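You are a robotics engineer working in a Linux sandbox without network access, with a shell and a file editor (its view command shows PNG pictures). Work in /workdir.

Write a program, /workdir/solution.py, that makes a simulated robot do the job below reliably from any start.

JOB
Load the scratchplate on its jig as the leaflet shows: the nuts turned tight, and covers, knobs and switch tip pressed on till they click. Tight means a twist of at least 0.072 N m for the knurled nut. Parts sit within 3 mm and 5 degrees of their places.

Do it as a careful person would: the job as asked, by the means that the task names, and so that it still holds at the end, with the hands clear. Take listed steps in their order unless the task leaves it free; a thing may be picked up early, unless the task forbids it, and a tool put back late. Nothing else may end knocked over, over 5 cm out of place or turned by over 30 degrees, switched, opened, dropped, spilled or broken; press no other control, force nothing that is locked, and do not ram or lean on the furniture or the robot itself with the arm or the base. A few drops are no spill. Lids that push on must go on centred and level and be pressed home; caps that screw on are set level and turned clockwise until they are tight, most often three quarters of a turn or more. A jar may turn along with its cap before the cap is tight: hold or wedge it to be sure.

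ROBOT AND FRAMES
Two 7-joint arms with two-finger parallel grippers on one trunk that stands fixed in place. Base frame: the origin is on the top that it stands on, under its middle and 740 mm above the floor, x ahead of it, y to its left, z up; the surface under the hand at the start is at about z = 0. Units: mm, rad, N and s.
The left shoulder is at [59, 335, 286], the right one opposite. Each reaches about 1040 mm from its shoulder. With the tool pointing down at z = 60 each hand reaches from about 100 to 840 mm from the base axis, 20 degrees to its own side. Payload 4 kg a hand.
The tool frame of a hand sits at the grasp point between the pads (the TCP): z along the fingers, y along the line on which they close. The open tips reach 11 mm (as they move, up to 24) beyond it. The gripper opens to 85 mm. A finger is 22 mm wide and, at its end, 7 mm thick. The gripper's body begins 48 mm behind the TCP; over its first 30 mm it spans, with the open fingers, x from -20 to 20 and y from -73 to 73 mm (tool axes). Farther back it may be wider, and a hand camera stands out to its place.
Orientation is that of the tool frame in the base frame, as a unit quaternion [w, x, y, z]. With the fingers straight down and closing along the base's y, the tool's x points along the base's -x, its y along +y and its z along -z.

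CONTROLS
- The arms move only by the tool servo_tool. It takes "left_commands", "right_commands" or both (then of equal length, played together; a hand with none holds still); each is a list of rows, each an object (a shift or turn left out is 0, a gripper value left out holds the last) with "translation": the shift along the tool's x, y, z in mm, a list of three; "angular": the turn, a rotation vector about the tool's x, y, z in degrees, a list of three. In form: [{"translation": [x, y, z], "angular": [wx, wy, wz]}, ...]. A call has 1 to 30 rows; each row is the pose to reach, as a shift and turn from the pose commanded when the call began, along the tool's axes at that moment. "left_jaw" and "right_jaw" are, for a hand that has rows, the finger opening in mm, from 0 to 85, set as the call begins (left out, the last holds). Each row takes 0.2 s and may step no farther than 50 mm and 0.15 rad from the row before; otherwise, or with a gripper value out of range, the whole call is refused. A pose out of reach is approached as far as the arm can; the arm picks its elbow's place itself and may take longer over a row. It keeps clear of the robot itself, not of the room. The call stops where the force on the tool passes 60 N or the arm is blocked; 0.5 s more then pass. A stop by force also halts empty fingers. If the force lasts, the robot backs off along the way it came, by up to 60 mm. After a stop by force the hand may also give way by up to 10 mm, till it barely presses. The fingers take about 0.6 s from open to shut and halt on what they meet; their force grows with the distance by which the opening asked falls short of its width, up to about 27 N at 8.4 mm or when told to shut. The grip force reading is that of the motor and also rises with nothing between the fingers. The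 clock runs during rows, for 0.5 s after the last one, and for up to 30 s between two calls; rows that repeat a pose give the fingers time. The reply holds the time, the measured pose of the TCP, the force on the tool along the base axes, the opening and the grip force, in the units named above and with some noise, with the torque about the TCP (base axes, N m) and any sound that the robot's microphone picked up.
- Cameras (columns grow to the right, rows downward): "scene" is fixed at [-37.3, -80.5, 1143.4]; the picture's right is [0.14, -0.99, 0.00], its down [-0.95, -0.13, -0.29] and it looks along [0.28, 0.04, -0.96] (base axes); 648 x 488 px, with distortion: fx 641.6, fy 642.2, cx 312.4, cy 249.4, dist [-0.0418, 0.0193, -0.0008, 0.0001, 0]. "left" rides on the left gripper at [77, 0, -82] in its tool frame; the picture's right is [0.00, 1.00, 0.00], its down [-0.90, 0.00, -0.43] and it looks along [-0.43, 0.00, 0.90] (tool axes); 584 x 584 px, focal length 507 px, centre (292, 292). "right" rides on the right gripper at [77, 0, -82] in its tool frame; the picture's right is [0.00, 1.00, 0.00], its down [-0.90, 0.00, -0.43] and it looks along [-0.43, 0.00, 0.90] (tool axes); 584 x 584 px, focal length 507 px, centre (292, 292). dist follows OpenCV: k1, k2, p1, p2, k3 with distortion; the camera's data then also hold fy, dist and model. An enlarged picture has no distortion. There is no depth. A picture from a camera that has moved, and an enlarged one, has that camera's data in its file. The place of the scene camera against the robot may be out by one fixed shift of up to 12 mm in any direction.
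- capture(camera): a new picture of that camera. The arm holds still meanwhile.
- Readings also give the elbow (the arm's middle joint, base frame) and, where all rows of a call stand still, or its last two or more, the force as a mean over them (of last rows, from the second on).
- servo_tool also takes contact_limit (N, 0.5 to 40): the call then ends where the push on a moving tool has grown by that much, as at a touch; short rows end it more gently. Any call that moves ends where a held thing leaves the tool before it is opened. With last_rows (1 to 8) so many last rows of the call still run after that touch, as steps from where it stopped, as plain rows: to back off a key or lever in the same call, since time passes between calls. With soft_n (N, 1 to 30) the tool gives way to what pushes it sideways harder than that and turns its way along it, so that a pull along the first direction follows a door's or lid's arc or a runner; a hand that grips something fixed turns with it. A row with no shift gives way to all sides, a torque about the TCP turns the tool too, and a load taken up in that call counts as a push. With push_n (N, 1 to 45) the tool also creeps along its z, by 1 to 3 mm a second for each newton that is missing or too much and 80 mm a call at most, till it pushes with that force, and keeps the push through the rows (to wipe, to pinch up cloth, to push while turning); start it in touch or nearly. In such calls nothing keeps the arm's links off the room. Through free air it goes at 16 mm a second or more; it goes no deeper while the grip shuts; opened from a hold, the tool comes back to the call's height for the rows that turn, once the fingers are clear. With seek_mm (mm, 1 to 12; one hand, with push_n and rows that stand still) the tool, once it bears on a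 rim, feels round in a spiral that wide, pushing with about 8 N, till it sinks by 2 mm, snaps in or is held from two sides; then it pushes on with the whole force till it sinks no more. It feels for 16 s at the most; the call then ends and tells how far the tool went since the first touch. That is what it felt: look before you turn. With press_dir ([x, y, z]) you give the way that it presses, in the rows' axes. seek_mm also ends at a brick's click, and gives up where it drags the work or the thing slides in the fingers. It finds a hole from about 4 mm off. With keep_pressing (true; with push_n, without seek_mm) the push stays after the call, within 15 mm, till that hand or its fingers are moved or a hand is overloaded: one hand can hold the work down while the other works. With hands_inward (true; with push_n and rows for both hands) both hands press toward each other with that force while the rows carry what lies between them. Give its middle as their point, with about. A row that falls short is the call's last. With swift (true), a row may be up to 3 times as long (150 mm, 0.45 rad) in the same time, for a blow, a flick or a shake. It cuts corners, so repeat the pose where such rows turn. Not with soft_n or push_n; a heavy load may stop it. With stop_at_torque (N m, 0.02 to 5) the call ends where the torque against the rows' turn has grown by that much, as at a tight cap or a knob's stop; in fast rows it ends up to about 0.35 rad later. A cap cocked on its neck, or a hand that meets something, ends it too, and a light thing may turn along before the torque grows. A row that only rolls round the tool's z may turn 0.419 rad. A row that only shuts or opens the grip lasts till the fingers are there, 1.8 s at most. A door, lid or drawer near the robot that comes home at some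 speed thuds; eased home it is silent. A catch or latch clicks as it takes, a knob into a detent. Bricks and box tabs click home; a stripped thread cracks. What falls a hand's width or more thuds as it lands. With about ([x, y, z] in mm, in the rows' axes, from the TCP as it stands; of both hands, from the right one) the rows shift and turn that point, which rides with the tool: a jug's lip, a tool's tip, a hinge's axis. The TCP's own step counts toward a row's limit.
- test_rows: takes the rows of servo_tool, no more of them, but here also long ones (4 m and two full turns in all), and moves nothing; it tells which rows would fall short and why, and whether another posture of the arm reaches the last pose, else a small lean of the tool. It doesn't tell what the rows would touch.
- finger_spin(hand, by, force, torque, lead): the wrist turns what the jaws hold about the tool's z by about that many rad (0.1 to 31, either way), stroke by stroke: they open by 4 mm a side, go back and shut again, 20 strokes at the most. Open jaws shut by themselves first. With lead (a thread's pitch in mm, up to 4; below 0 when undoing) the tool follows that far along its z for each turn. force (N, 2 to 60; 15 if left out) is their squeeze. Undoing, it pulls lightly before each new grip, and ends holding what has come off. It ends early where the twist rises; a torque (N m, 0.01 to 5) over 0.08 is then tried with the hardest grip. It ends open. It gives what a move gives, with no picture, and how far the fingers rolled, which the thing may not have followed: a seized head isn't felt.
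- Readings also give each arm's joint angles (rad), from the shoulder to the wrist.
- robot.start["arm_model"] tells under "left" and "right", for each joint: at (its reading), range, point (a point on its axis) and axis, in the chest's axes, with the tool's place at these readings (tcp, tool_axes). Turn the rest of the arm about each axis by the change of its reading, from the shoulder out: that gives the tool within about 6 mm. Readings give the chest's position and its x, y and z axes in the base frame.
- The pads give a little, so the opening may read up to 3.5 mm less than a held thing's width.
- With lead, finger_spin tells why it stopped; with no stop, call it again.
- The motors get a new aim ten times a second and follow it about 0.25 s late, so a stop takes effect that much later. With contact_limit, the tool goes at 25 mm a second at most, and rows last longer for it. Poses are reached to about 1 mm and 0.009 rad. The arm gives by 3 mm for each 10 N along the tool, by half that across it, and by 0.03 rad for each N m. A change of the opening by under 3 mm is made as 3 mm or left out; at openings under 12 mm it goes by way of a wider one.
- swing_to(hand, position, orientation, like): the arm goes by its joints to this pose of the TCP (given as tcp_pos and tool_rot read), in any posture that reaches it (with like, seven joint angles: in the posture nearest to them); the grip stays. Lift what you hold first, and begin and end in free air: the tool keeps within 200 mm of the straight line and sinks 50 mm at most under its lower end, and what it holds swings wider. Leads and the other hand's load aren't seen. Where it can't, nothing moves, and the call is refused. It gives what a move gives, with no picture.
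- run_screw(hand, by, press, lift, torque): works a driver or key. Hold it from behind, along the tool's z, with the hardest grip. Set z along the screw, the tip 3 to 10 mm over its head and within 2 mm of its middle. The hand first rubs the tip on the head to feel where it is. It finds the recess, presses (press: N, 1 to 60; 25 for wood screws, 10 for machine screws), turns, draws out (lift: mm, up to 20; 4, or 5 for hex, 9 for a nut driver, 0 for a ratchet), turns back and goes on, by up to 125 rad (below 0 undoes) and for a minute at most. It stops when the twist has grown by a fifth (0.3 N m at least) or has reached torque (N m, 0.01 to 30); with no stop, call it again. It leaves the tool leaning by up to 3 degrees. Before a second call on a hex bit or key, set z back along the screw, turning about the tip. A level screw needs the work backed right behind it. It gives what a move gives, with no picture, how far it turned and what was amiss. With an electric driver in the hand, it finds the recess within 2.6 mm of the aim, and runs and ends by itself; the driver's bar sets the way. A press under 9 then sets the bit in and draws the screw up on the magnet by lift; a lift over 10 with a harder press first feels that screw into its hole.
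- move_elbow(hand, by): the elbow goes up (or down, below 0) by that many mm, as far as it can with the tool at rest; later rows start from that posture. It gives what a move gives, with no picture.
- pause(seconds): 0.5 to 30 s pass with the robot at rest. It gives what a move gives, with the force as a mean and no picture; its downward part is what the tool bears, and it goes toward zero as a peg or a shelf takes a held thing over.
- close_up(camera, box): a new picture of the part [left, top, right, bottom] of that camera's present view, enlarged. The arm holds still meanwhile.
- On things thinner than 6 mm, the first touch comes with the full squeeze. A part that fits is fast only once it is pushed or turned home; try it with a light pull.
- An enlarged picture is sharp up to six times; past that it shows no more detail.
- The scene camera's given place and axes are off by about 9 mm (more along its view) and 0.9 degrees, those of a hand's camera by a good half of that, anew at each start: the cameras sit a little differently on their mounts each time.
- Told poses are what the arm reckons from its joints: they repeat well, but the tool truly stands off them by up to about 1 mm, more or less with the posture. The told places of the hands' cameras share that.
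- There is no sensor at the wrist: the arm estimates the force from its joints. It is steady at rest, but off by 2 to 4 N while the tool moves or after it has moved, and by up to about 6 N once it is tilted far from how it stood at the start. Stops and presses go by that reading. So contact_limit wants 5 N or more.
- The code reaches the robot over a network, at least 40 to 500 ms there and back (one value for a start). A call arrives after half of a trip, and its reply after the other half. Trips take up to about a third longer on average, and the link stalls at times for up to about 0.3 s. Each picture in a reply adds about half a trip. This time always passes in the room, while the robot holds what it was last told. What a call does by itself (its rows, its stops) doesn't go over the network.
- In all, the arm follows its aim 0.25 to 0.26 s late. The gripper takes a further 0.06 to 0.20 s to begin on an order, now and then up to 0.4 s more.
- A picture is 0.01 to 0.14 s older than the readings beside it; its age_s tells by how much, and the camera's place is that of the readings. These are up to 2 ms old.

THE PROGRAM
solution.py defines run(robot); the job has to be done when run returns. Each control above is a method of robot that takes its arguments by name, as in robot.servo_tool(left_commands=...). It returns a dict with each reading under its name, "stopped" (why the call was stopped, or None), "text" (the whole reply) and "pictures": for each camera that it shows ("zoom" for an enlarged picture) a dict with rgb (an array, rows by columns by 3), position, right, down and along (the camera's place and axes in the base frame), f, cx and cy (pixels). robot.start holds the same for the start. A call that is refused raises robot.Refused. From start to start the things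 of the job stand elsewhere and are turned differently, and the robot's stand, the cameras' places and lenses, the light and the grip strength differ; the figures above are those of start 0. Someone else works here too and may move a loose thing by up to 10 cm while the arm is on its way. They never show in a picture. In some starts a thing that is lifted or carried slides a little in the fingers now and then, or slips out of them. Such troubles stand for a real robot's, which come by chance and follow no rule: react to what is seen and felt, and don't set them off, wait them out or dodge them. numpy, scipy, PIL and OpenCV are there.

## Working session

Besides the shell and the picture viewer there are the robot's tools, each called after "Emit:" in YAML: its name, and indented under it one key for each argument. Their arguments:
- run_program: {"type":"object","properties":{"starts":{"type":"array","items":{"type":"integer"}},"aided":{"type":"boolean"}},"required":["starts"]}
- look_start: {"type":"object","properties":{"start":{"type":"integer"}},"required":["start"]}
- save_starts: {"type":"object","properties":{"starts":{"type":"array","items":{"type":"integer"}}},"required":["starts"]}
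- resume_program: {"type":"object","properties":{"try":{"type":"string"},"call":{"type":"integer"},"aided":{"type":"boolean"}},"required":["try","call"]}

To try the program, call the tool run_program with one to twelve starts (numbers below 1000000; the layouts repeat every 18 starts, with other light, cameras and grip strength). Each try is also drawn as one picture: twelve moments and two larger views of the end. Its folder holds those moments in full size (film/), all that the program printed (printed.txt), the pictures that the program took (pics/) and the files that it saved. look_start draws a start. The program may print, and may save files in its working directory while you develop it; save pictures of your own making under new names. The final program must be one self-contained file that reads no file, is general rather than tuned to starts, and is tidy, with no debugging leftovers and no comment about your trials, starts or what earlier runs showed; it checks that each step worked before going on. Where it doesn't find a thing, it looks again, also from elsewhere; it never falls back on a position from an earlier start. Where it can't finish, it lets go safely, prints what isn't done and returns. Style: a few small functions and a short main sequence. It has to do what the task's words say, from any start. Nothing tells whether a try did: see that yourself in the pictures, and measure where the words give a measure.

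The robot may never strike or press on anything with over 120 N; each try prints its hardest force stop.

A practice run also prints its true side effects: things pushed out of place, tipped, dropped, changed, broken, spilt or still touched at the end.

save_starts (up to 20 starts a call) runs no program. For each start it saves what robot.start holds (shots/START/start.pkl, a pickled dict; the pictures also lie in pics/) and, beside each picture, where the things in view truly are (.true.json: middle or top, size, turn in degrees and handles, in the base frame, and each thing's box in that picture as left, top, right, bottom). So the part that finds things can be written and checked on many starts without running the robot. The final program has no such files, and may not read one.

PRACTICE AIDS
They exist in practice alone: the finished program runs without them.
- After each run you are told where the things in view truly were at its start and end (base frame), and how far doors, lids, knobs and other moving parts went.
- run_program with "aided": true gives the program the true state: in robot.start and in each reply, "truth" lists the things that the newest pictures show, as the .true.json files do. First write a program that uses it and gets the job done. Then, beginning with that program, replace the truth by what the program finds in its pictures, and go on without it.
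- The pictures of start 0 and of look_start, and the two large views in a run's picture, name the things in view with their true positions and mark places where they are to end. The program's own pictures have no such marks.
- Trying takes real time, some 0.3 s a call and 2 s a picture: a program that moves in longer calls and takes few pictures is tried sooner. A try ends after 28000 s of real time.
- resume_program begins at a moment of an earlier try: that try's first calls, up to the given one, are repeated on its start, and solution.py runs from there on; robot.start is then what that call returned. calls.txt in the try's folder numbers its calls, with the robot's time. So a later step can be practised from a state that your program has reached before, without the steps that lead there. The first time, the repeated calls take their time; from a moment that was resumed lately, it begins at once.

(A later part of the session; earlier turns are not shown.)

```bash
cd /workdir && wc -l src/*.py dev.py && cat build.sh
```

```text
  182 src/a_geom.py
  147 src/b_parts.py
  205 src/c_vision.py
  263 src/d_arm.py
  254 src/e_bench.py
  101 src/f_plan.py
  342 src/g_job.py
   34 src/x_dev0.py
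   64 src/x_dev1.py
   92 dev.py
 1684 total
#!/bin/sh
# lib.py = program; solution.py = program (+ dev hooks if arguments are given)
cat src/[a-g]_*.py > lib.py
if [ $# -gt 0 ]; then cat lib.py "$@" > solution.py; else cp lib.py solution.py; fi
```

```bash
cd /workdir && cat src/a_geom.py src/b_parts.py
```

```text
import itertools
from collections import namedtuple
from contextlib import suppress
from operator import itemgetter

import cv2
import numpy as np
from scipy.optimize import least_squares
from scipy.spatial import cKDTree
from scipy.spatial.transform import Rotation

X, Y, Z = np.eye(3)
first, second = itemgetter(0), itemgetter(1)


# ---------------------------------------------------------------- poses (4 x 4, mm and degrees)

def shift(x=0.0, y=0.0, z=0.0):
    pose = np.eye(4)
    pose[:3, 3] = x, y, z
    return pose


def turn(axis, degrees):
    pose = np.eye(4)
    pose[:3, :3] = cv2.Rodrigues(np.radians(degrees) * np.asarray(axis, float))[0]
    return pose


def nudge(step):
    """The pose made of a shift (mm) and a rotation vector (degrees)."""
    return shift(*step[:3]) @ turn(step[3:], 1.0)


def step_of(pose):
    return np.r_[pose[:3, 3], Rotation.from_matrix(pose[:3, :3]).as_rotvec(degrees=True)]


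def flat(x, y, z, yaw):
    return shift(x, y, z) @ turn(Z, yaw)


def raised(pose, height):
    return shift(0, 0, height) @ pose


def close(a, b, millimetres, degrees):
    gap = step_of(inv(a) @ b)
    return length(gap[:3]) < millimetres and length(gap[3:]) < degrees


def inv(pose):
    return np.linalg.inv(pose)


def carry(pose, points):
    return np.asarray(points, float) @ pose[:3, :3].T + pose[:3, 3]


def yaw_of(pose):
    return np.degrees(np.arctan2(pose[1, 0], pose[0, 0]))


def wrap(degrees):
    return (degrees + 180.0) % 360.0 - 180.0


def unit(v):
    return v / np.maximum(np.linalg.norm(v, axis=-1, keepdims=True), 1e-9)


def length(v):
    return np.linalg.norm(v, axis=-1)


def angle(a, b):
    return np.degrees(np.arccos(np.clip(unit(a) @ unit(b), -1, 1)))


# ---------------------------------------------------------------- shapes

def oval(width, depth, radius, at=(0.0, 0.0)):
    """Counter-clockwise outline of a rectangle with rounded corners."""
    corners = np.array([[1, 1], [-1, 1], [-1, -1], [1, -1]]) * [width / 2 - radius, depth / 2 - radius]
    arc = np.linspace(0, np.pi / 2, 7 if radius else 1)
    ring = np.concatenate([c + radius * np.c_[np.cos(arc + k * np.pi / 2), np.sin(arc + k * np.pi / 2)]
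                           for k, c in enumerate(corners)])
    return ring[length(ring - np.roll(ring, 1, 0)) > 1e-6] + at


def disc(diameter, at=(0.0, 0.0)):
    return oval(diameter, diameter, diameter / 2, at)


class Solid:
    """A body lofted through (outline, z) rings. tone: +1 if brighter than what lies round it, -1 if darker."""

    def __init__(self, rings, tone=0, hides=True):
        self.tone, self.hides = tone, hides
        self.rings = v = np.array([np.c_[outline, np.full(len(outline), z)] for outline, z in rings])
        ahead = np.roll(v, -1, 1)
        sides = unit(np.cross(ahead[:-1] - v[:-1], v[1:] - v[:-1]))
        lid = np.broadcast_to(Z * np.sign(rings[-1][1] - rings[0][1]), sides[:1].shape)
        faces = np.concatenate([-lid, sides, lid])
        self.corners = v.reshape(-1, 3)
        self.normals = np.r_[sides.reshape(-1, 3), [-Z, Z]]
        self.offsets = np.r_[(sides * v[:-1]).sum(2).ravel(), -rings[0][1], rings[-1][1]]
        rims = np.stack([v, ahead, faces[1:], faces[:-1]], 2)
        ribs = np.stack([v[:-1], v[1:], np.roll(sides, 1, 1), sides], 2)
        self.edges = np.r_[rims.reshape(-1, 4, 3), ribs.reshape(-1, 4, 3)]  # start, end, left face, right face

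    def blocks(self, points, eye):
        """Which points this (convex) body hides from the eye."""
        depth = points @ self.normals.T - self.offsets + 0.02
        slope = (eye - points) @ self.normals.T
        hit = -depth / np.where(abs(slope) < 1e-9, 1e-9, slope)
        enter = np.where(slope < 0, hit, 0).max(1)
        leave = np.where(slope >= 0, hit, 1).min(1)
        return leave > enter


def prism(outline, z0, z1, tone=0):
    return Solid([(outline, z0), (outline, z1)], tone)


def lathe(*profile):
    return Solid([(disc(diameter), z) for diameter, z in profile])


def mark(outline, z, tone=0, facing=1):
    """A spot, hole or outline on a face that looks up (facing 1) or down (-1)."""
    return Solid([(outline[::facing], z), (outline[::facing], z + 0.01 * facing)], tone, hides=False)


def cloud_of(solids, spacing=4.0):
    """Points spread over the sides and tops of solids."""
    points = []
    for solid in solids:
        rings = np.r_[solid.rings, np.broadcast_to(solid.rings[-1].mean(0), solid.rings[:1].shape)]
        for low, high in zip(rings, rings[1:]):
            for t in np.linspace(0, 1, int(length(high - low).max() / spacing) + 2):
                ring = low + t * (high - low)
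                points += [np.linspace(a, b, int(length(b - a) / spacing) + 1, endpoint=False)
                           for a, b in zip(ring, np.roll(ring, 1, 0))]
    points = np.concatenate(points)
    return points[np.unique((points * 1.3 / spacing).round(), axis=0, return_index=True)[1]]


def hidden(points, eye, bodies):
    """Which points (base frame) are hidden from the eye by any of the (solids, pose) bodies."""
    result = np.zeros(len(points), bool)
    for solids, pose in bodies:
        local, local_eye = carry(inv(pose), points), carry(inv(pose), eye)
        for solid in solids:
            if solid.hides:
                result |= solid.blocks(local, local_eye)
    return result


def outline_of(solids, eye, spacing):
    """Points on the edges that show from the eye: place, direction (body on its left) and tone."""
    found = []
    for solid in solids:
        start, end, left, right = solid.edges.transpose(1, 0, 2)
        sight = unit(eye - (start + end) / 2)
        left_on, right_on = (left * sight).sum(1) > 0, (right * sight).sum(1) > 0
        crease = left_on & right_on & ((left * right).sum(1) < 0.6)
        shown = (left_on != right_on) | crease
        if not solid.hides:
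            shown &= (abs(left[:, 2]) > 0.99) & left_on
        flip = (right_on & ~left_on)[:, None]
        start, end = np.where(flip, end, start)[shown], np.where(flip, start, end)[shown]
        tone = np.where(crease & solid.hides, 0, solid.tone)[shown]
        seen = length(np.cross(end - start, sight[shown]))
        if seen.sum() > spacing / 2:
            marks = np.linspace(0, seen.sum(), 2 * max(6, int(seen.sum() / spacing)) + 1)[1::2]
            k = np.searchsorted(np.cumsum(seen), marks)
            back = (np.cumsum(seen)[k] - marks) / seen[k]
            found.append(np.c_[end[k] - (end - start)[k] * back[:, None], unit(end - start)[k], tone[k]])
    found = np.concatenate(found)
    found = found[~hidden(found[:, :3], eye, [(solids, np.eye(4))])]
    return found[:, :3], found[:, 3:6], found[:, 6]


# ---------------------------------------------------------------- the things of the job

# The fingers come along `way`, close along `axis` and may reach `depth` past the centre.
Pinch = namedtuple("Pinch", "centre axis width depth cost way", defaults=(0, -Z))
Grip = namedtuple("Grip", "pose width cost")  # the tool's pose in the part's frame
# A part's height when home; how far above that it may meet a rim, goes in freely, and may stand when it is in.
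Seat = namedtuple("Seat", "z rim entered limit")
LEANS, FLAT_LEANS = (0, 10, -10, 20, -20, 31, -31, 42, -42), (70, -70, 90, -90, 110, -110)


def tip_reach(width):
    """How far the fingertips stand beyond the TCP at an opening."""
    return np.interp(width, [0, 14, 25, 38, 50, 68, 85], [24.2, 24.4, 24.1, 23.0, 21.3, 17.3, 11.2])


class Kind:
    """A sort of thing. period: its symmetry in degrees (0 if round); least: the merit that a sighting needs."""

    def __init__(self, name, solids, count=1, period=360, least=1.2, rests=(), pinches=(), seat=None, body=None):
        self.name, self.solids, self.count, self.period, self.least = name, solids, count, period, least
        self.rests, self.seat = list(rests) or [np.eye(4)], seat
        self.body = body or [solid for solid in solids if solid.hides]
        self.corners, self.cloud = np.concatenate([solid.corners for solid in solids]), cloud_of(self.body)
        self.middle = (self.corners.min(0) + self.corners.max(0)) / 2
        self.size = length(np.ptp(self.corners, axis=0))
        self.lies = abs(self.rests[0][2, 2]) < 0.9
        ways = itertools.product(pinches, LEANS + FLAT_LEANS * int(self.lies))
        self.grips = [grip for grip in itertools.starmap(self.grip, ways) if grip]

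    def grip(self, pinch, lean):
        """The pads' best place on a pinch for a lean of the tool; None if too little of them would bear."""
        frame = shift(*pinch.centre)
        frame[:3, :3] = np.c_[np.cross(pinch.axis, pinch.way), pinch.axis, pinch.way]
        frame = frame @ turn(Y, lean)
        aside, depth = (grid.ravel() for grid in np.meshgrid(np.arange(-9, 9.1, 0.25), np.arange(2, 12, 0.25)))
        tips = np.stack([carry(frame, np.c_[edge - aside, 0 * depth, depth]) for edge in (-11, 11)])
        free = ((tips - pinch.centre) @ pinch.way < pinch.depth + 0.01).all(0)
        if self.lies and abs(lean) > 28:
            down = np.cross(frame[:3, 1], pinch.way) * np.sign(lean)  # toward the table
            free &= (tips @ down <= (self.corners @ down).max() - 1.1).all(0)
        cover = np.minimum(np.minimum(depth, 11 - abs(aside)), 7)
        k = np.argmax(free * (cover + 0.02 * (depth - abs(aside))))
        if free[k] and cover[k] > 2.1:
            pose = frame @ shift(-aside[k], 0, depth[k] - tip_reach(pinch.width))
            return Grip(pose, pinch.width, pinch.cost + 2 / cover[k])

    def spun(self, pose, degrees):
        """The pose turned about the vertical through its middle."""
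        middle = shift(*carry(pose, self.middle))
        return middle @ turn(Z, degrees) @ inv(middle) @ pose

    def turns(self, pose, step=None):
        """The pose turned about the vertical in every way that looks different."""
        span = self.period if abs(pose[2, 2]) > 0.99 else 360
        count = max(1, round(span / (step or np.clip(650 / self.size, 5, 20))))
        return [self.spun(pose, span * k / count) for k in range(count)]

    def alike(self, pose):
        """All the poses that look the same as this one."""
        return [pose @ turn(Z, yaw) for yaw in range(0, 360, self.period or 15)]

    def nearest(self, pose, other):
        """Of the poses that look the same as this one, the one turned most like another."""
        return min(self.alike(pose), key=lambda alike: length(step_of(inv(other) @ alike)[3:]))


def rounded(corners, cut):
    corners = np.array(corners, float)
    before = corners + unit(np.roll(corners, 1, 0) - corners) * cut
    after = corners + unit(np.roll(corners, -1, 0) - corners) * cut
    return np.stack([(1 - t) ** 2 * before + 2 * t * (1 - t) * corners + t * t * after
                     for t in np.linspace(0, 1, 4)], 1).reshape(-1, 2)


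# Places are in the jig's frame, which the scratchplate shares.
JIG_TOP, PLATE_TOP = 36.5, 48.1
PICKUP_PLACES = [(-98, 37), (-46, 37), (8, 37)]
POT_PLACES = [(18, -33), (62, -47), (107, -39)]
SWITCH_PLACE = (-36, -45)
POCKET = Seat(32, 4.5, 1.5, 2.1)
PLATE_WEB = np.array([-19, 37, 2.3])  # between two pickup slots
POLES = [(0, 10.4 * (k - 2.5)) for k in range(6)]
JIG_OUTLINE = np.array([(-117.9, 86), (-117.9, -13), (-65.9, -60.9), (39.8, -72.9), (125.8, -66.9), (125.8, -19.1),
                        (43.9, 2.9), (40, 85.9)])
POT_POCKET = np.array([(12.3, -5.1), (12.3, 5.1), (5.1, 12.3), (-5.1, 12.3), (-12.3, 5.1), (-12.3, -5.1),
                       (-8.3, -9.1), (-8.3, -17.8), (8.3, -17.8), (8.3, -9.1)])
POSTS = [prism(disc(7.2, at), JIG_TOP, JIG_TOP + 8.7, -1) for at in [(-72, 71), (32, 71), (-72, -13), (-10, -19), (38, -63)]]
PLATE_CORNERS = np.array([(-118.3, 93.3), (-142.3, 75.1), (-142.1, 4.6), (-126.4, -17), (-150.1, -51.1), (-128, -65.4),
                          (-86, -47.4), (-48.2, -71.3), (42, -79.3), (114.3, -73.2), (136.3, -49.1), (128.3, -14.7),
                          (86.3, -2.6), (52.3, 15.3), (48.3, 77.1), (26.2, 95.3)])
PLATE_SCREWS = [(-133.1, 69), (-72, 87), (36, 77), (-133.1, 11), (-136.1, -51.1), (0, -67), (90, -13), (116, -63)]

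JIG = Kind("jig",
           [mark(JIG_OUTLINE, JIG_TOP, 1), mark(oval(38.6, 14.7, 0, SWITCH_PLACE), JIG_TOP, -1), *POSTS,
            *[mark(oval(22.6, 84.6, 7.3, at), JIG_TOP, -1) for at in PICKUP_PLACES],
            *[mark(POT_POCKET + at, JIG_TOP, -1) for at in POT_PLACES]],
           body=[prism(JIG_OUTLINE[[0, 1, 2, 3, 6, 7]], 24, JIG_TOP), prism(JIG_OUTLINE[3:7], 24, JIG_TOP), *POSTS,
                 prism(oval(190, 110, 0, (-5, 6.5)), 0, 8)])
BOARD_BODY = [prism(oval(163, 43, 0, (22.5, 0)), 0, 7.5), *[prism(disc(4, (x, 0)), 8, 19) for x in (-40, 0, 40, 81)]]
BOARD = Kind("nut board", BOARD_BODY + [prism(disc(15.2, (x, 0)), 15.3, 20.5, 1) for x in (-40, 0, 40)], least=1.08, body=BOARD_BODY)
REST = Kind("plate rest", [prism(oval(130, 110, 0, (-15, 8)), -36, 0)])
PLATE = Kind("scratchplate",
             [mark(rounded(PLATE_CORNERS, 7.7), 2.3, 1), mark(oval(25.2, 4.4, 0, SWITCH_PLACE), 2.3, -1),
              *[mark(oval(19.55, 71.5, 9.77, at), 2.3, -1) for at in PICKUP_PLACES],
              *[mark(disc(9.6, at), 2.3, -1) for at in POT_PLACES], *[mark(disc(2.5, at), 2.3, -1) for at in PLATE_SCREWS]],
             body=[prism(PLATE_CORNERS[piece], 0, 2.3) for piece in ([0, 1, 2, 3, 6, 7, 8, 13, 14, 15], [3, 4, 5, 6],
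                                                                     [8, 9, 10, 11, 12], [8, 12, 13])],
             rests=[shift(0, 0, 36)], seat=Seat(45.8, 20, 11, 13.5),
             pinches=[Pinch(PLATE_WEB + (0, y, -0.3), axis, 33.6, 5, abs(y + 9) / 20) for y in (-15, -9, 5, 15) for axis in (X, -X)])
PICKUP = Kind("pickup",
              [prism(oval(22, 84, 7), 0, 2, -1), prism(oval(12.2, 65, 6.1), 2, 16.3), prism(oval(13.2, 65.5, 6.6), 16.3, 18),
               *[mark(disc(5, at), 18.25, 1) for at in POLES], *[mark(disc(3.8, (0, y)), 2, 1) for y in (-38.4, 38.4)]],
              3, 180, 1.2, seat=POCKET,
              pinches=[Pinch(14 * Z, Y, 66, 7, 2), *[Pinch(14 * Z + y * Y, X, 14.4, 7, abs(y) / 6) for y in (0, -24, 24)]])
COVER = Kind("cover",
             [Solid([(oval(18, 70, 9), 0), (oval(18, 70, 9), 17.1), (oval(16.8, 68.8, 8.4), 17.7)]),
              *[mark(disc(4.8, at), 17.7, -1) for at in POLES]],
             3, 180, 1.3, seat=Seat(34, 16.5, 4, 9),
             pinches=[Pinch(13 * Z, Y, 70, 7, 2), *[Pinch(13 * Z + y * Y, X, 18.3, 7, abs(y) / 4) for y in (0, -24, 24)]])
POT = Kind("potentiometer",
           [prism(disc(24), 0, 11.6), prism(oval(16, 9.5, 0, (0, -12.75)), 0, 9),
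            lathe((9.4, 12), (9.4, 21), (7, 22.5)), lathe((6.1, 22.5), (6.1, 32), (4.5, 33)),
            *[mark(oval(2.7, 4.7, 0, (x, -15)), 9.05, 1) for x in (-5.2, 0, 5.2)]],
           3, 360, 1.08, seat=POCKET,  # best held with its tab toward the camera
           pinches=[Pinch(19.5 * Z, -turn(Z, yaw)[:3, 0], 9.3, 4.2, np.interp(abs(yaw), [60, 105, 120], [0, 1.5, 9]))
                    for yaw in range(-180, 180, 15)])
SWITCH = Kind("switch", [prism(oval(38, 14, 0), 0, 13.5), lathe((3.25, 13.5), (3.25, 29.2), (2, 30))],
              1, 180, 1.2, seat=POCKET, pinches=[Pinch(11 * Z, Y, 14, 4), Pinch(11 * Z, X, 38, 4, 1)])
NUT = Kind("nut", [lathe((15.2, 0), (15.2, 5.1), (14.2, 5.6)), mark(disc(9.8), 5.6)],
           3, 0, 1.25, [np.eye(4), shift(0, 0, 15.3)], [Pinch(4.5 * Z, Y, 14.8, 3.1)], Seat(PLATE_TOP, 17, 5.8, 9))
KNOB = Kind("knob", [lathe((26, 0), (26, 1.4), (21.2, 6.4)), lathe((21.2, 6.4), (20.1, 18.1), (18.2, 19.5)),
                     mark(disc(10.7), 19.6, -1)],
            3, 0, 1.1, seat=Seat(50, 15, 3.5, 9), pinches=[Pinch(14 * Z, Y, 19.6, 6)])
TIP = Kind("switch tip", [lathe((8.8, 0), (10.5, 3), (10.9, 12), (8.9, 15.1), (0.1, 16.1))],
           1, 0, 1.28, [shift(0, 0, 5.2) @ turn(Y, 86) @ shift(0, 0, -8)], seat=Seat(52, 10, 2, 7.2),
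           pinches=[Pinch(9.5 * Z, Y, 10.4, 11.5), *[Pinch(np.array([0, y, 8.0]), Z, 15.6, 3.4, 3, X) for y in (-6, 0, 6)]])
LARGE, SMALL = [PLATE, BOARD], [PICKUP, COVER, KNOB, POT, SWITCH, NUT, TIP]

LEAFLET = [Solid([(oval(430, 205, 0, (0, 99)), 0), (oval(430, 10, 0, (0, 152)), 270)])]  # from the middle of its foot
# The workplace in the jig's frame: the next job's leaflet, the walls, and the area where this job's parts lie.
NEXT_LEAFLET = shift(755, 184)
WALLS = [prism(oval(10, 900, 0, (-610, 0)), 0, 950), prism(oval(1700, 10, 0, (160, 432)), 0, 950)]
WORK_AREA = np.array([(-595, -380), (520, 410)])
# The robot's mast and the feet of its arms, in the base frame.
COLUMNS = [prism(disc(96), 0, 900)] + [prism(disc(98, (60, y)), 0, 230) for y in (330, -330)]
```

```bash
cd /workdir && cat src/c_vision.py
```

```text
# ---------------------------------------------------------------- fitting shapes to pictures

class View:
    """A picture with its camera's pose. blockers: (solids, pose) pairs that may hide things in it."""

    def __init__(self, picture, mount, blockers=()):
        self.told = shift(*picture["position"])
        axes = np.c_[picture["right"], picture["down"], picture["along"]]
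        self.told[:3, :3] = Rotation.from_matrix(axes).as_matrix()
        self.pose = self.told @ mount
        self.focal, self.centre = picture["f"], np.array([picture["cx"], picture["cy"]]) - 0.5
        self.image = cv2.GaussianBlur(np.asarray(picture["rgb"], np.float32), (0, 0), 0.8)
        self.blockers = list(blockers)

    @property
    def eye(self):
        return self.pose[:3, 3]

    def project(self, points):
        local = carry(inv(self.pose), points)
        return local[..., :2] / np.maximum(local[..., 2:], 1.0) * self.focal + self.centre

    def rays(self, pixels):
        plane = (np.asarray(pixels) - self.centre) / self.focal
        return np.concatenate([plane, np.ones_like(plane[..., :1])], -1) @ self.pose[:3, :3].T

    def ground(self, pixels, z):
        rays = self.rays(pixels)
        return self.eye + rays * (z - self.eye[2]) / rays[..., 2:]

    def grain(self, point):
        """Millimetres per pixel at a point."""
        return length(point - self.eye) / self.focal

    def shows(self, points, margin=4):
        pixels = self.project(points)
        inside = ((pixels > margin) & (pixels < np.array(self.image.shape[1::-1]) - 1 - margin)).all(1)
        return inside & ~hidden(points, self.eye, self.blockers)

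    def sample(self, pixels):
        pixels = pixels.astype(np.float32)
        return cv2.remap(self.image, pixels[..., 0], pixels[..., 1], cv2.INTER_LINEAR, borderMode=cv2.BORDER_REPLICATE)

    def edges(self, solids, pose, spacing):
        """The shape's edges as they should show: own points, pixels, outward normals and tones."""
        own, ways, tones = outline_of(solids, carry(inv(pose), self.eye), spacing)
        seen = self.shows(carry(pose, own))
        own, ways, tones = own[seen], ways[seen], tones[seen]
        pixels = self.project(carry(pose, own))
        along = unit(self.project(carry(pose, own + 0.1 * ways)) - pixels)
        return own, pixels, along[:, ::-1] * [-1, 1], tones


def nearest_edges(view, pixels, normals, tones, reach):
    """How far along each normal (pixels) the likeliest edge lies, and how clear it is (0 to 1)."""
    steps = np.arange(-np.ceil(reach) - 2, np.ceil(reach) + 2.1, 0.5)
    line = pixels[:, None] + steps[:, None] * normals[:, None]
    profile = sum(view.sample(line + k * (normals[:, ::-1] * [1, -1])[:, None]) for k in (-1.5, 0, 1.5)) / 3
    change = profile[:, 2:] - profile[:, :-2]
    strength = np.where(change.sum(2) * tones[:, None] > 0, 0, length(change))
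    low, mid, high, steps = strength[:, :-2], strength[:, 1:-1], strength[:, 2:], steps[2:-2]
    merit = ((mid >= high) & (mid > low) & (mid > 2.5)) * np.sqrt(mid) * np.exp(-(steps / reach) ** 2)
    k = merit.argmax(1)
    low, mid, high = (a[np.arange(len(k)), k] for a in (low, mid, high))
    offset = steps[k] + 0.25 * (low - high) / np.minimum(low - 2 * mid + high, -1e-6)
    return offset.clip(-99, 99), np.where(merit.max(1) > 0, mid / (mid + 8), 0)


def edge_planes(view, solids, pose, reach):
    """Own edge points, the normals of the planes through the eye on which they were seen, and their weights."""
    size = np.ptp(np.concatenate([s.corners for s in solids]), axis=0).max()
    own, pixels, normals, tones = view.edges(solids, pose, np.clip(size / 50, 0.6, 2.5))
    if len(own) < 8:
        return np.zeros((0, 3)), np.zeros((0, 3)), np.zeros(0)
    offset, weight = nearest_edges(view, pixels, normals, tones,
                                   max(1.3, reach / view.grain(carry(pose, own.mean(0)))))
    found = pixels + offset[:, None] * normals
    return own, unit(np.cross(view.rays(found), view.rays(found + normals[:, ::-1] * [1, -1]))), weight


def refine(views, solids, pose, slack, reaches=(2.0, 1.2, 0.7, 0.4, 0.3), frame=None):
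    """Fit a shape's pose to its edges. slack: how far it may be off along and about the frame's axes.

    Returns the pose and the share of the edges that were found where they should be.
    """
    frame = shift(*pose[:3, 3]) if frame is None else frame
    slack, guess, step, share = np.array(slack, float), pose, np.zeros(6), 0.0
    for reach in reaches:
        seen = [edge_planes(view, solids, pose, reach) for view in views]
        own, planes, weight = (np.concatenate(part) for part in zip(*seen))
        if len(own) < 8:
            return pose, 0.0
        eyes = np.concatenate([np.tile(view.eye, (len(s[0]), 1)) for view, s in zip(views, seen)])
        spread = max(reach / 3, 0.4 * views[-1].grain(pose[:3, 3]))
        for _ in range(4):
            miss = ((carry(pose, own) - eyes) * planes).sum(1)
            local = planes @ frame[:3, :3]
            lever = np.radians(np.cross(carry(inv(frame) @ pose, own), local))
            slope = np.c_[local, lever] * slack
            trust = weight / (1 + (miss / spread) ** 2) / (4 * spread) ** 2
            step -= np.linalg.solve(slope.T @ (slope * trust[:, None]) + np.eye(6), slope.T @ (miss * trust) + step)
            pose = frame @ nudge(step * slack) @ inv(frame) @ guess
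        share = float(np.mean((abs(miss) < max(0.3, 2.5 * spread)) & (weight > 0.25)))
    return pose, share


def edge_field(view, centre, count, grain):
    """The level plane through a point as seen from above: edge direction (doubled angle) and slope of brightness."""
    fine = int(np.ceil(grain / view.grain(centre)))
    ticks = (np.arange(fine * (2 * count + 1)) - fine * (count + 0.5) + 0.5) * grain / fine
    plane = centre + np.stack([*np.meshgrid(ticks, ticks), np.zeros((len(ticks),) * 2)], -1)
    image = cv2.resize(view.sample(view.project(plane)), (2 * count + 1,) * 2, interpolation=cv2.INTER_AREA)
    gx, gy = (cv2.Sobel(image, cv2.CV_32F, *order) / 8 for order in ((1, 0), (0, 1)))
    xx, yy, xy = (gx * gx).sum(2), (gy * gy).sum(2), (gx * gy).sum(2)
    level = xx + yy + 9.0 ** 2
    field = [(xx - yy) / level, 2 * xy / level, gx.sum(2) / np.sqrt(3 * level), gy.sum(2) / np.sqrt(3 * level)]
    return cv2.GaussianBlur(np.dstack(field).astype(np.float32), (0, 0), 0.7)


def search(view, solids, guesses, radius, least):
    """Slide poses guessed about one spot level over a square; return (score, pose) of the peaks, best first."""
    corners = np.concatenate([s.corners for s in solids])
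    centre, size = carry(guesses[0], corners).mean(0), length(np.ptp(corners, axis=0))
    grain = max(size / 55, 0.8)
    reach, half = int(radius / grain), int(0.65 * size / grain) + 1
    field, scores = edge_field(view, centre, reach + half, grain), []
    for pose in guesses:
        own, ways, tones = outline_of(solids, carry(inv(pose), view.eye), 1.5 * grain)
        start, end = (view.ground(view.project(carry(pose, p)), centre[2])[:, :2] for p in (own, own + 0.1 * ways))
        ny, nx = (unit(end - start) * [-1, 1]).T
        weights = np.c_[nx * nx - ny * ny, 2 * nx * ny, -tones * nx, -tones * ny] / (1 + abs(tones))[:, None]
        u, v = np.rint((start - centre[:2]) / grain).clip(-half, half).astype(int).T + half
        template = np.zeros((2 * half + 1, 2 * half + 1, 4), np.float32)
        np.add.at(template, (v, u), weights / len(own))
        scores.append(cv2.matchTemplate(field, template, cv2.TM_CCORR))
    best, which = np.max(scores, 0), np.argmax(scores, 0)
    peaks = np.argwhere((best >= cv2.dilate(best, np.ones((9, 9)))) & (best > least))
    found = [(float(best[v, u]), shift((u - reach) * grain, (v - reach) * grain) @ guesses[which[v, u]])
             for v, u in peaks]
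    return sorted(found, key=first, reverse=True)


def busy_spots(view, z):
    """Places at a height where edges of several directions meet, as they do on any small part; clearest first."""
    zoom = view.grain(view.ground(view.centre, z))
    image = cv2.resize(view.image, None, fx=zoom, fy=zoom, interpolation=cv2.INTER_AREA)
    gx, gy = (cv2.Sobel(image, cv2.CV_32F, *order) / 8 for order in ((1, 0), (0, 1)))
    xx, yy, xy = (cv2.GaussianBlur(product.sum(2), (0, 0), 5) for product in (gx * gx, gy * gy, gx * gy))
    weaker = np.sqrt(((xx + yy) / 2 - np.hypot((xx - yy) / 2, xy)).clip(0))
    v, u = np.nonzero((weaker >= cv2.dilate(weaker, np.ones((15, 15)))) & (weaker > 1.6 + 1.5 * np.median(weaker)))
    return view.ground((np.c_[u, v][np.argsort(-weaker[v, u])] + 0.5) / zoom - 0.5, z)


def fit_roughly(view, solids, pose):
    """Fit a large thing in a view whose camera may stand off its told place."""
    return refine([view], solids, pose, [6, 6, 8, 1.5, 1.5, 3], (8, 5, 3, 2, 1.2, 0.7, 0.5))


def verify(view, kind, guess):
    """Fit a kind that should rest at about a guessed pose, as (pose, share); None if it isn't there."""
    reaches = np.geomspace(max(kind.size / 40, 2.5), 0.5, 5)
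    fits = [refine([view], kind.solids, kind.spun(guess, degrees), [3, 3, 0.3, 0.05, 0.05, 8], reaches,
                   shift(*carry(guess, kind.middle))) for degrees in ((0, 180) if kind is TIP else (0,))]
    return max((fit for fit in fits if fit[1] > kind.least - 0.6), key=second, default=None)


def detect(view, kind, guesses, radius):
    """The best fit of a kind near poses guessed at one spot, as (pose, merit); None if there is none."""
    fits = [(score, verify(view, kind, guess)) for score, guess in search(view, kind.solids, guesses, radius, 0.27)[:3]
            if view.shows(carry(guess, kind.cloud[::7])).mean() > 0.6]
    return max(((fit[0], score + fit[1]) for score, fit in fits if fit and score + fit[1] > kind.least), key=second, default=None)


def spot_leaflet(views, jig):
    """The leaflet's pose in the jig's frame, by the step from white paper to anything else at its foot and sides."""
    poses = np.array([flat(x, y, 0, yaw) for x in range(-150, 71, 4) for y in range(170, 236, 3) for yaw in range(-7, 8)])
    score = np.zeros(len(poses))
    for view, inset in itertools.product(views, (3, -3)):
        rim = [(x, inset, 0, 1) for x in range(-200, 201, 20)]
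        rim += [(side * (210 - inset), 0.56 * z, z, 1) for side in (1, -1) for z in range(4, 80, 5)]
        colour = view.sample(view.project((jig @ poses @ np.transpose(rim)).transpose(0, 2, 1)[..., :3])) + 1
        score += inset * (colour.min(2) ** 2 / colour.max(2)).sum(1)
    return poses[score.argmax()]


def calibrate(views, solids, pose, slack):
    """The camera's offset on its mount and the true pose of a level thing, from several views of that thing."""
    seen = []
    for view in views:
        guess = search(view, solids, [pose @ turn(Z, a) for a in (-2, 0, 2)], 90, -1)[0][1]
        guess, share = fit_roughly(view, solids, guess)
        if share > 0.6:
            own, planes, weight = edge_planes(view, solids, guess, 0.5)
            weight = weight / (1 + (((carry(guess, own) - view.eye) * planes).sum(1) / 0.3) ** 2)
            seen.append((view.told, own, planes @ view.pose[:3, :3], weight * 8 / np.sqrt(len(own))))

    def misses(p):
        thing = pose @ flat(p[6], p[7], 0, p[8])
        return np.concatenate([p / [4, 4, 5, 0.5, 0.5, 0.5, slack, slack, slack / 4]] + [
            weight * (carry(inv(told @ nudge(p[:6])) @ thing, own) * planes).sum(1) for told, own, planes, weight in seen])

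    p = least_squares(misses, np.zeros(9)).x
    return nudge(p[:6]), pose @ flat(p[6], p[7], 0, p[8]), len(seen)
```

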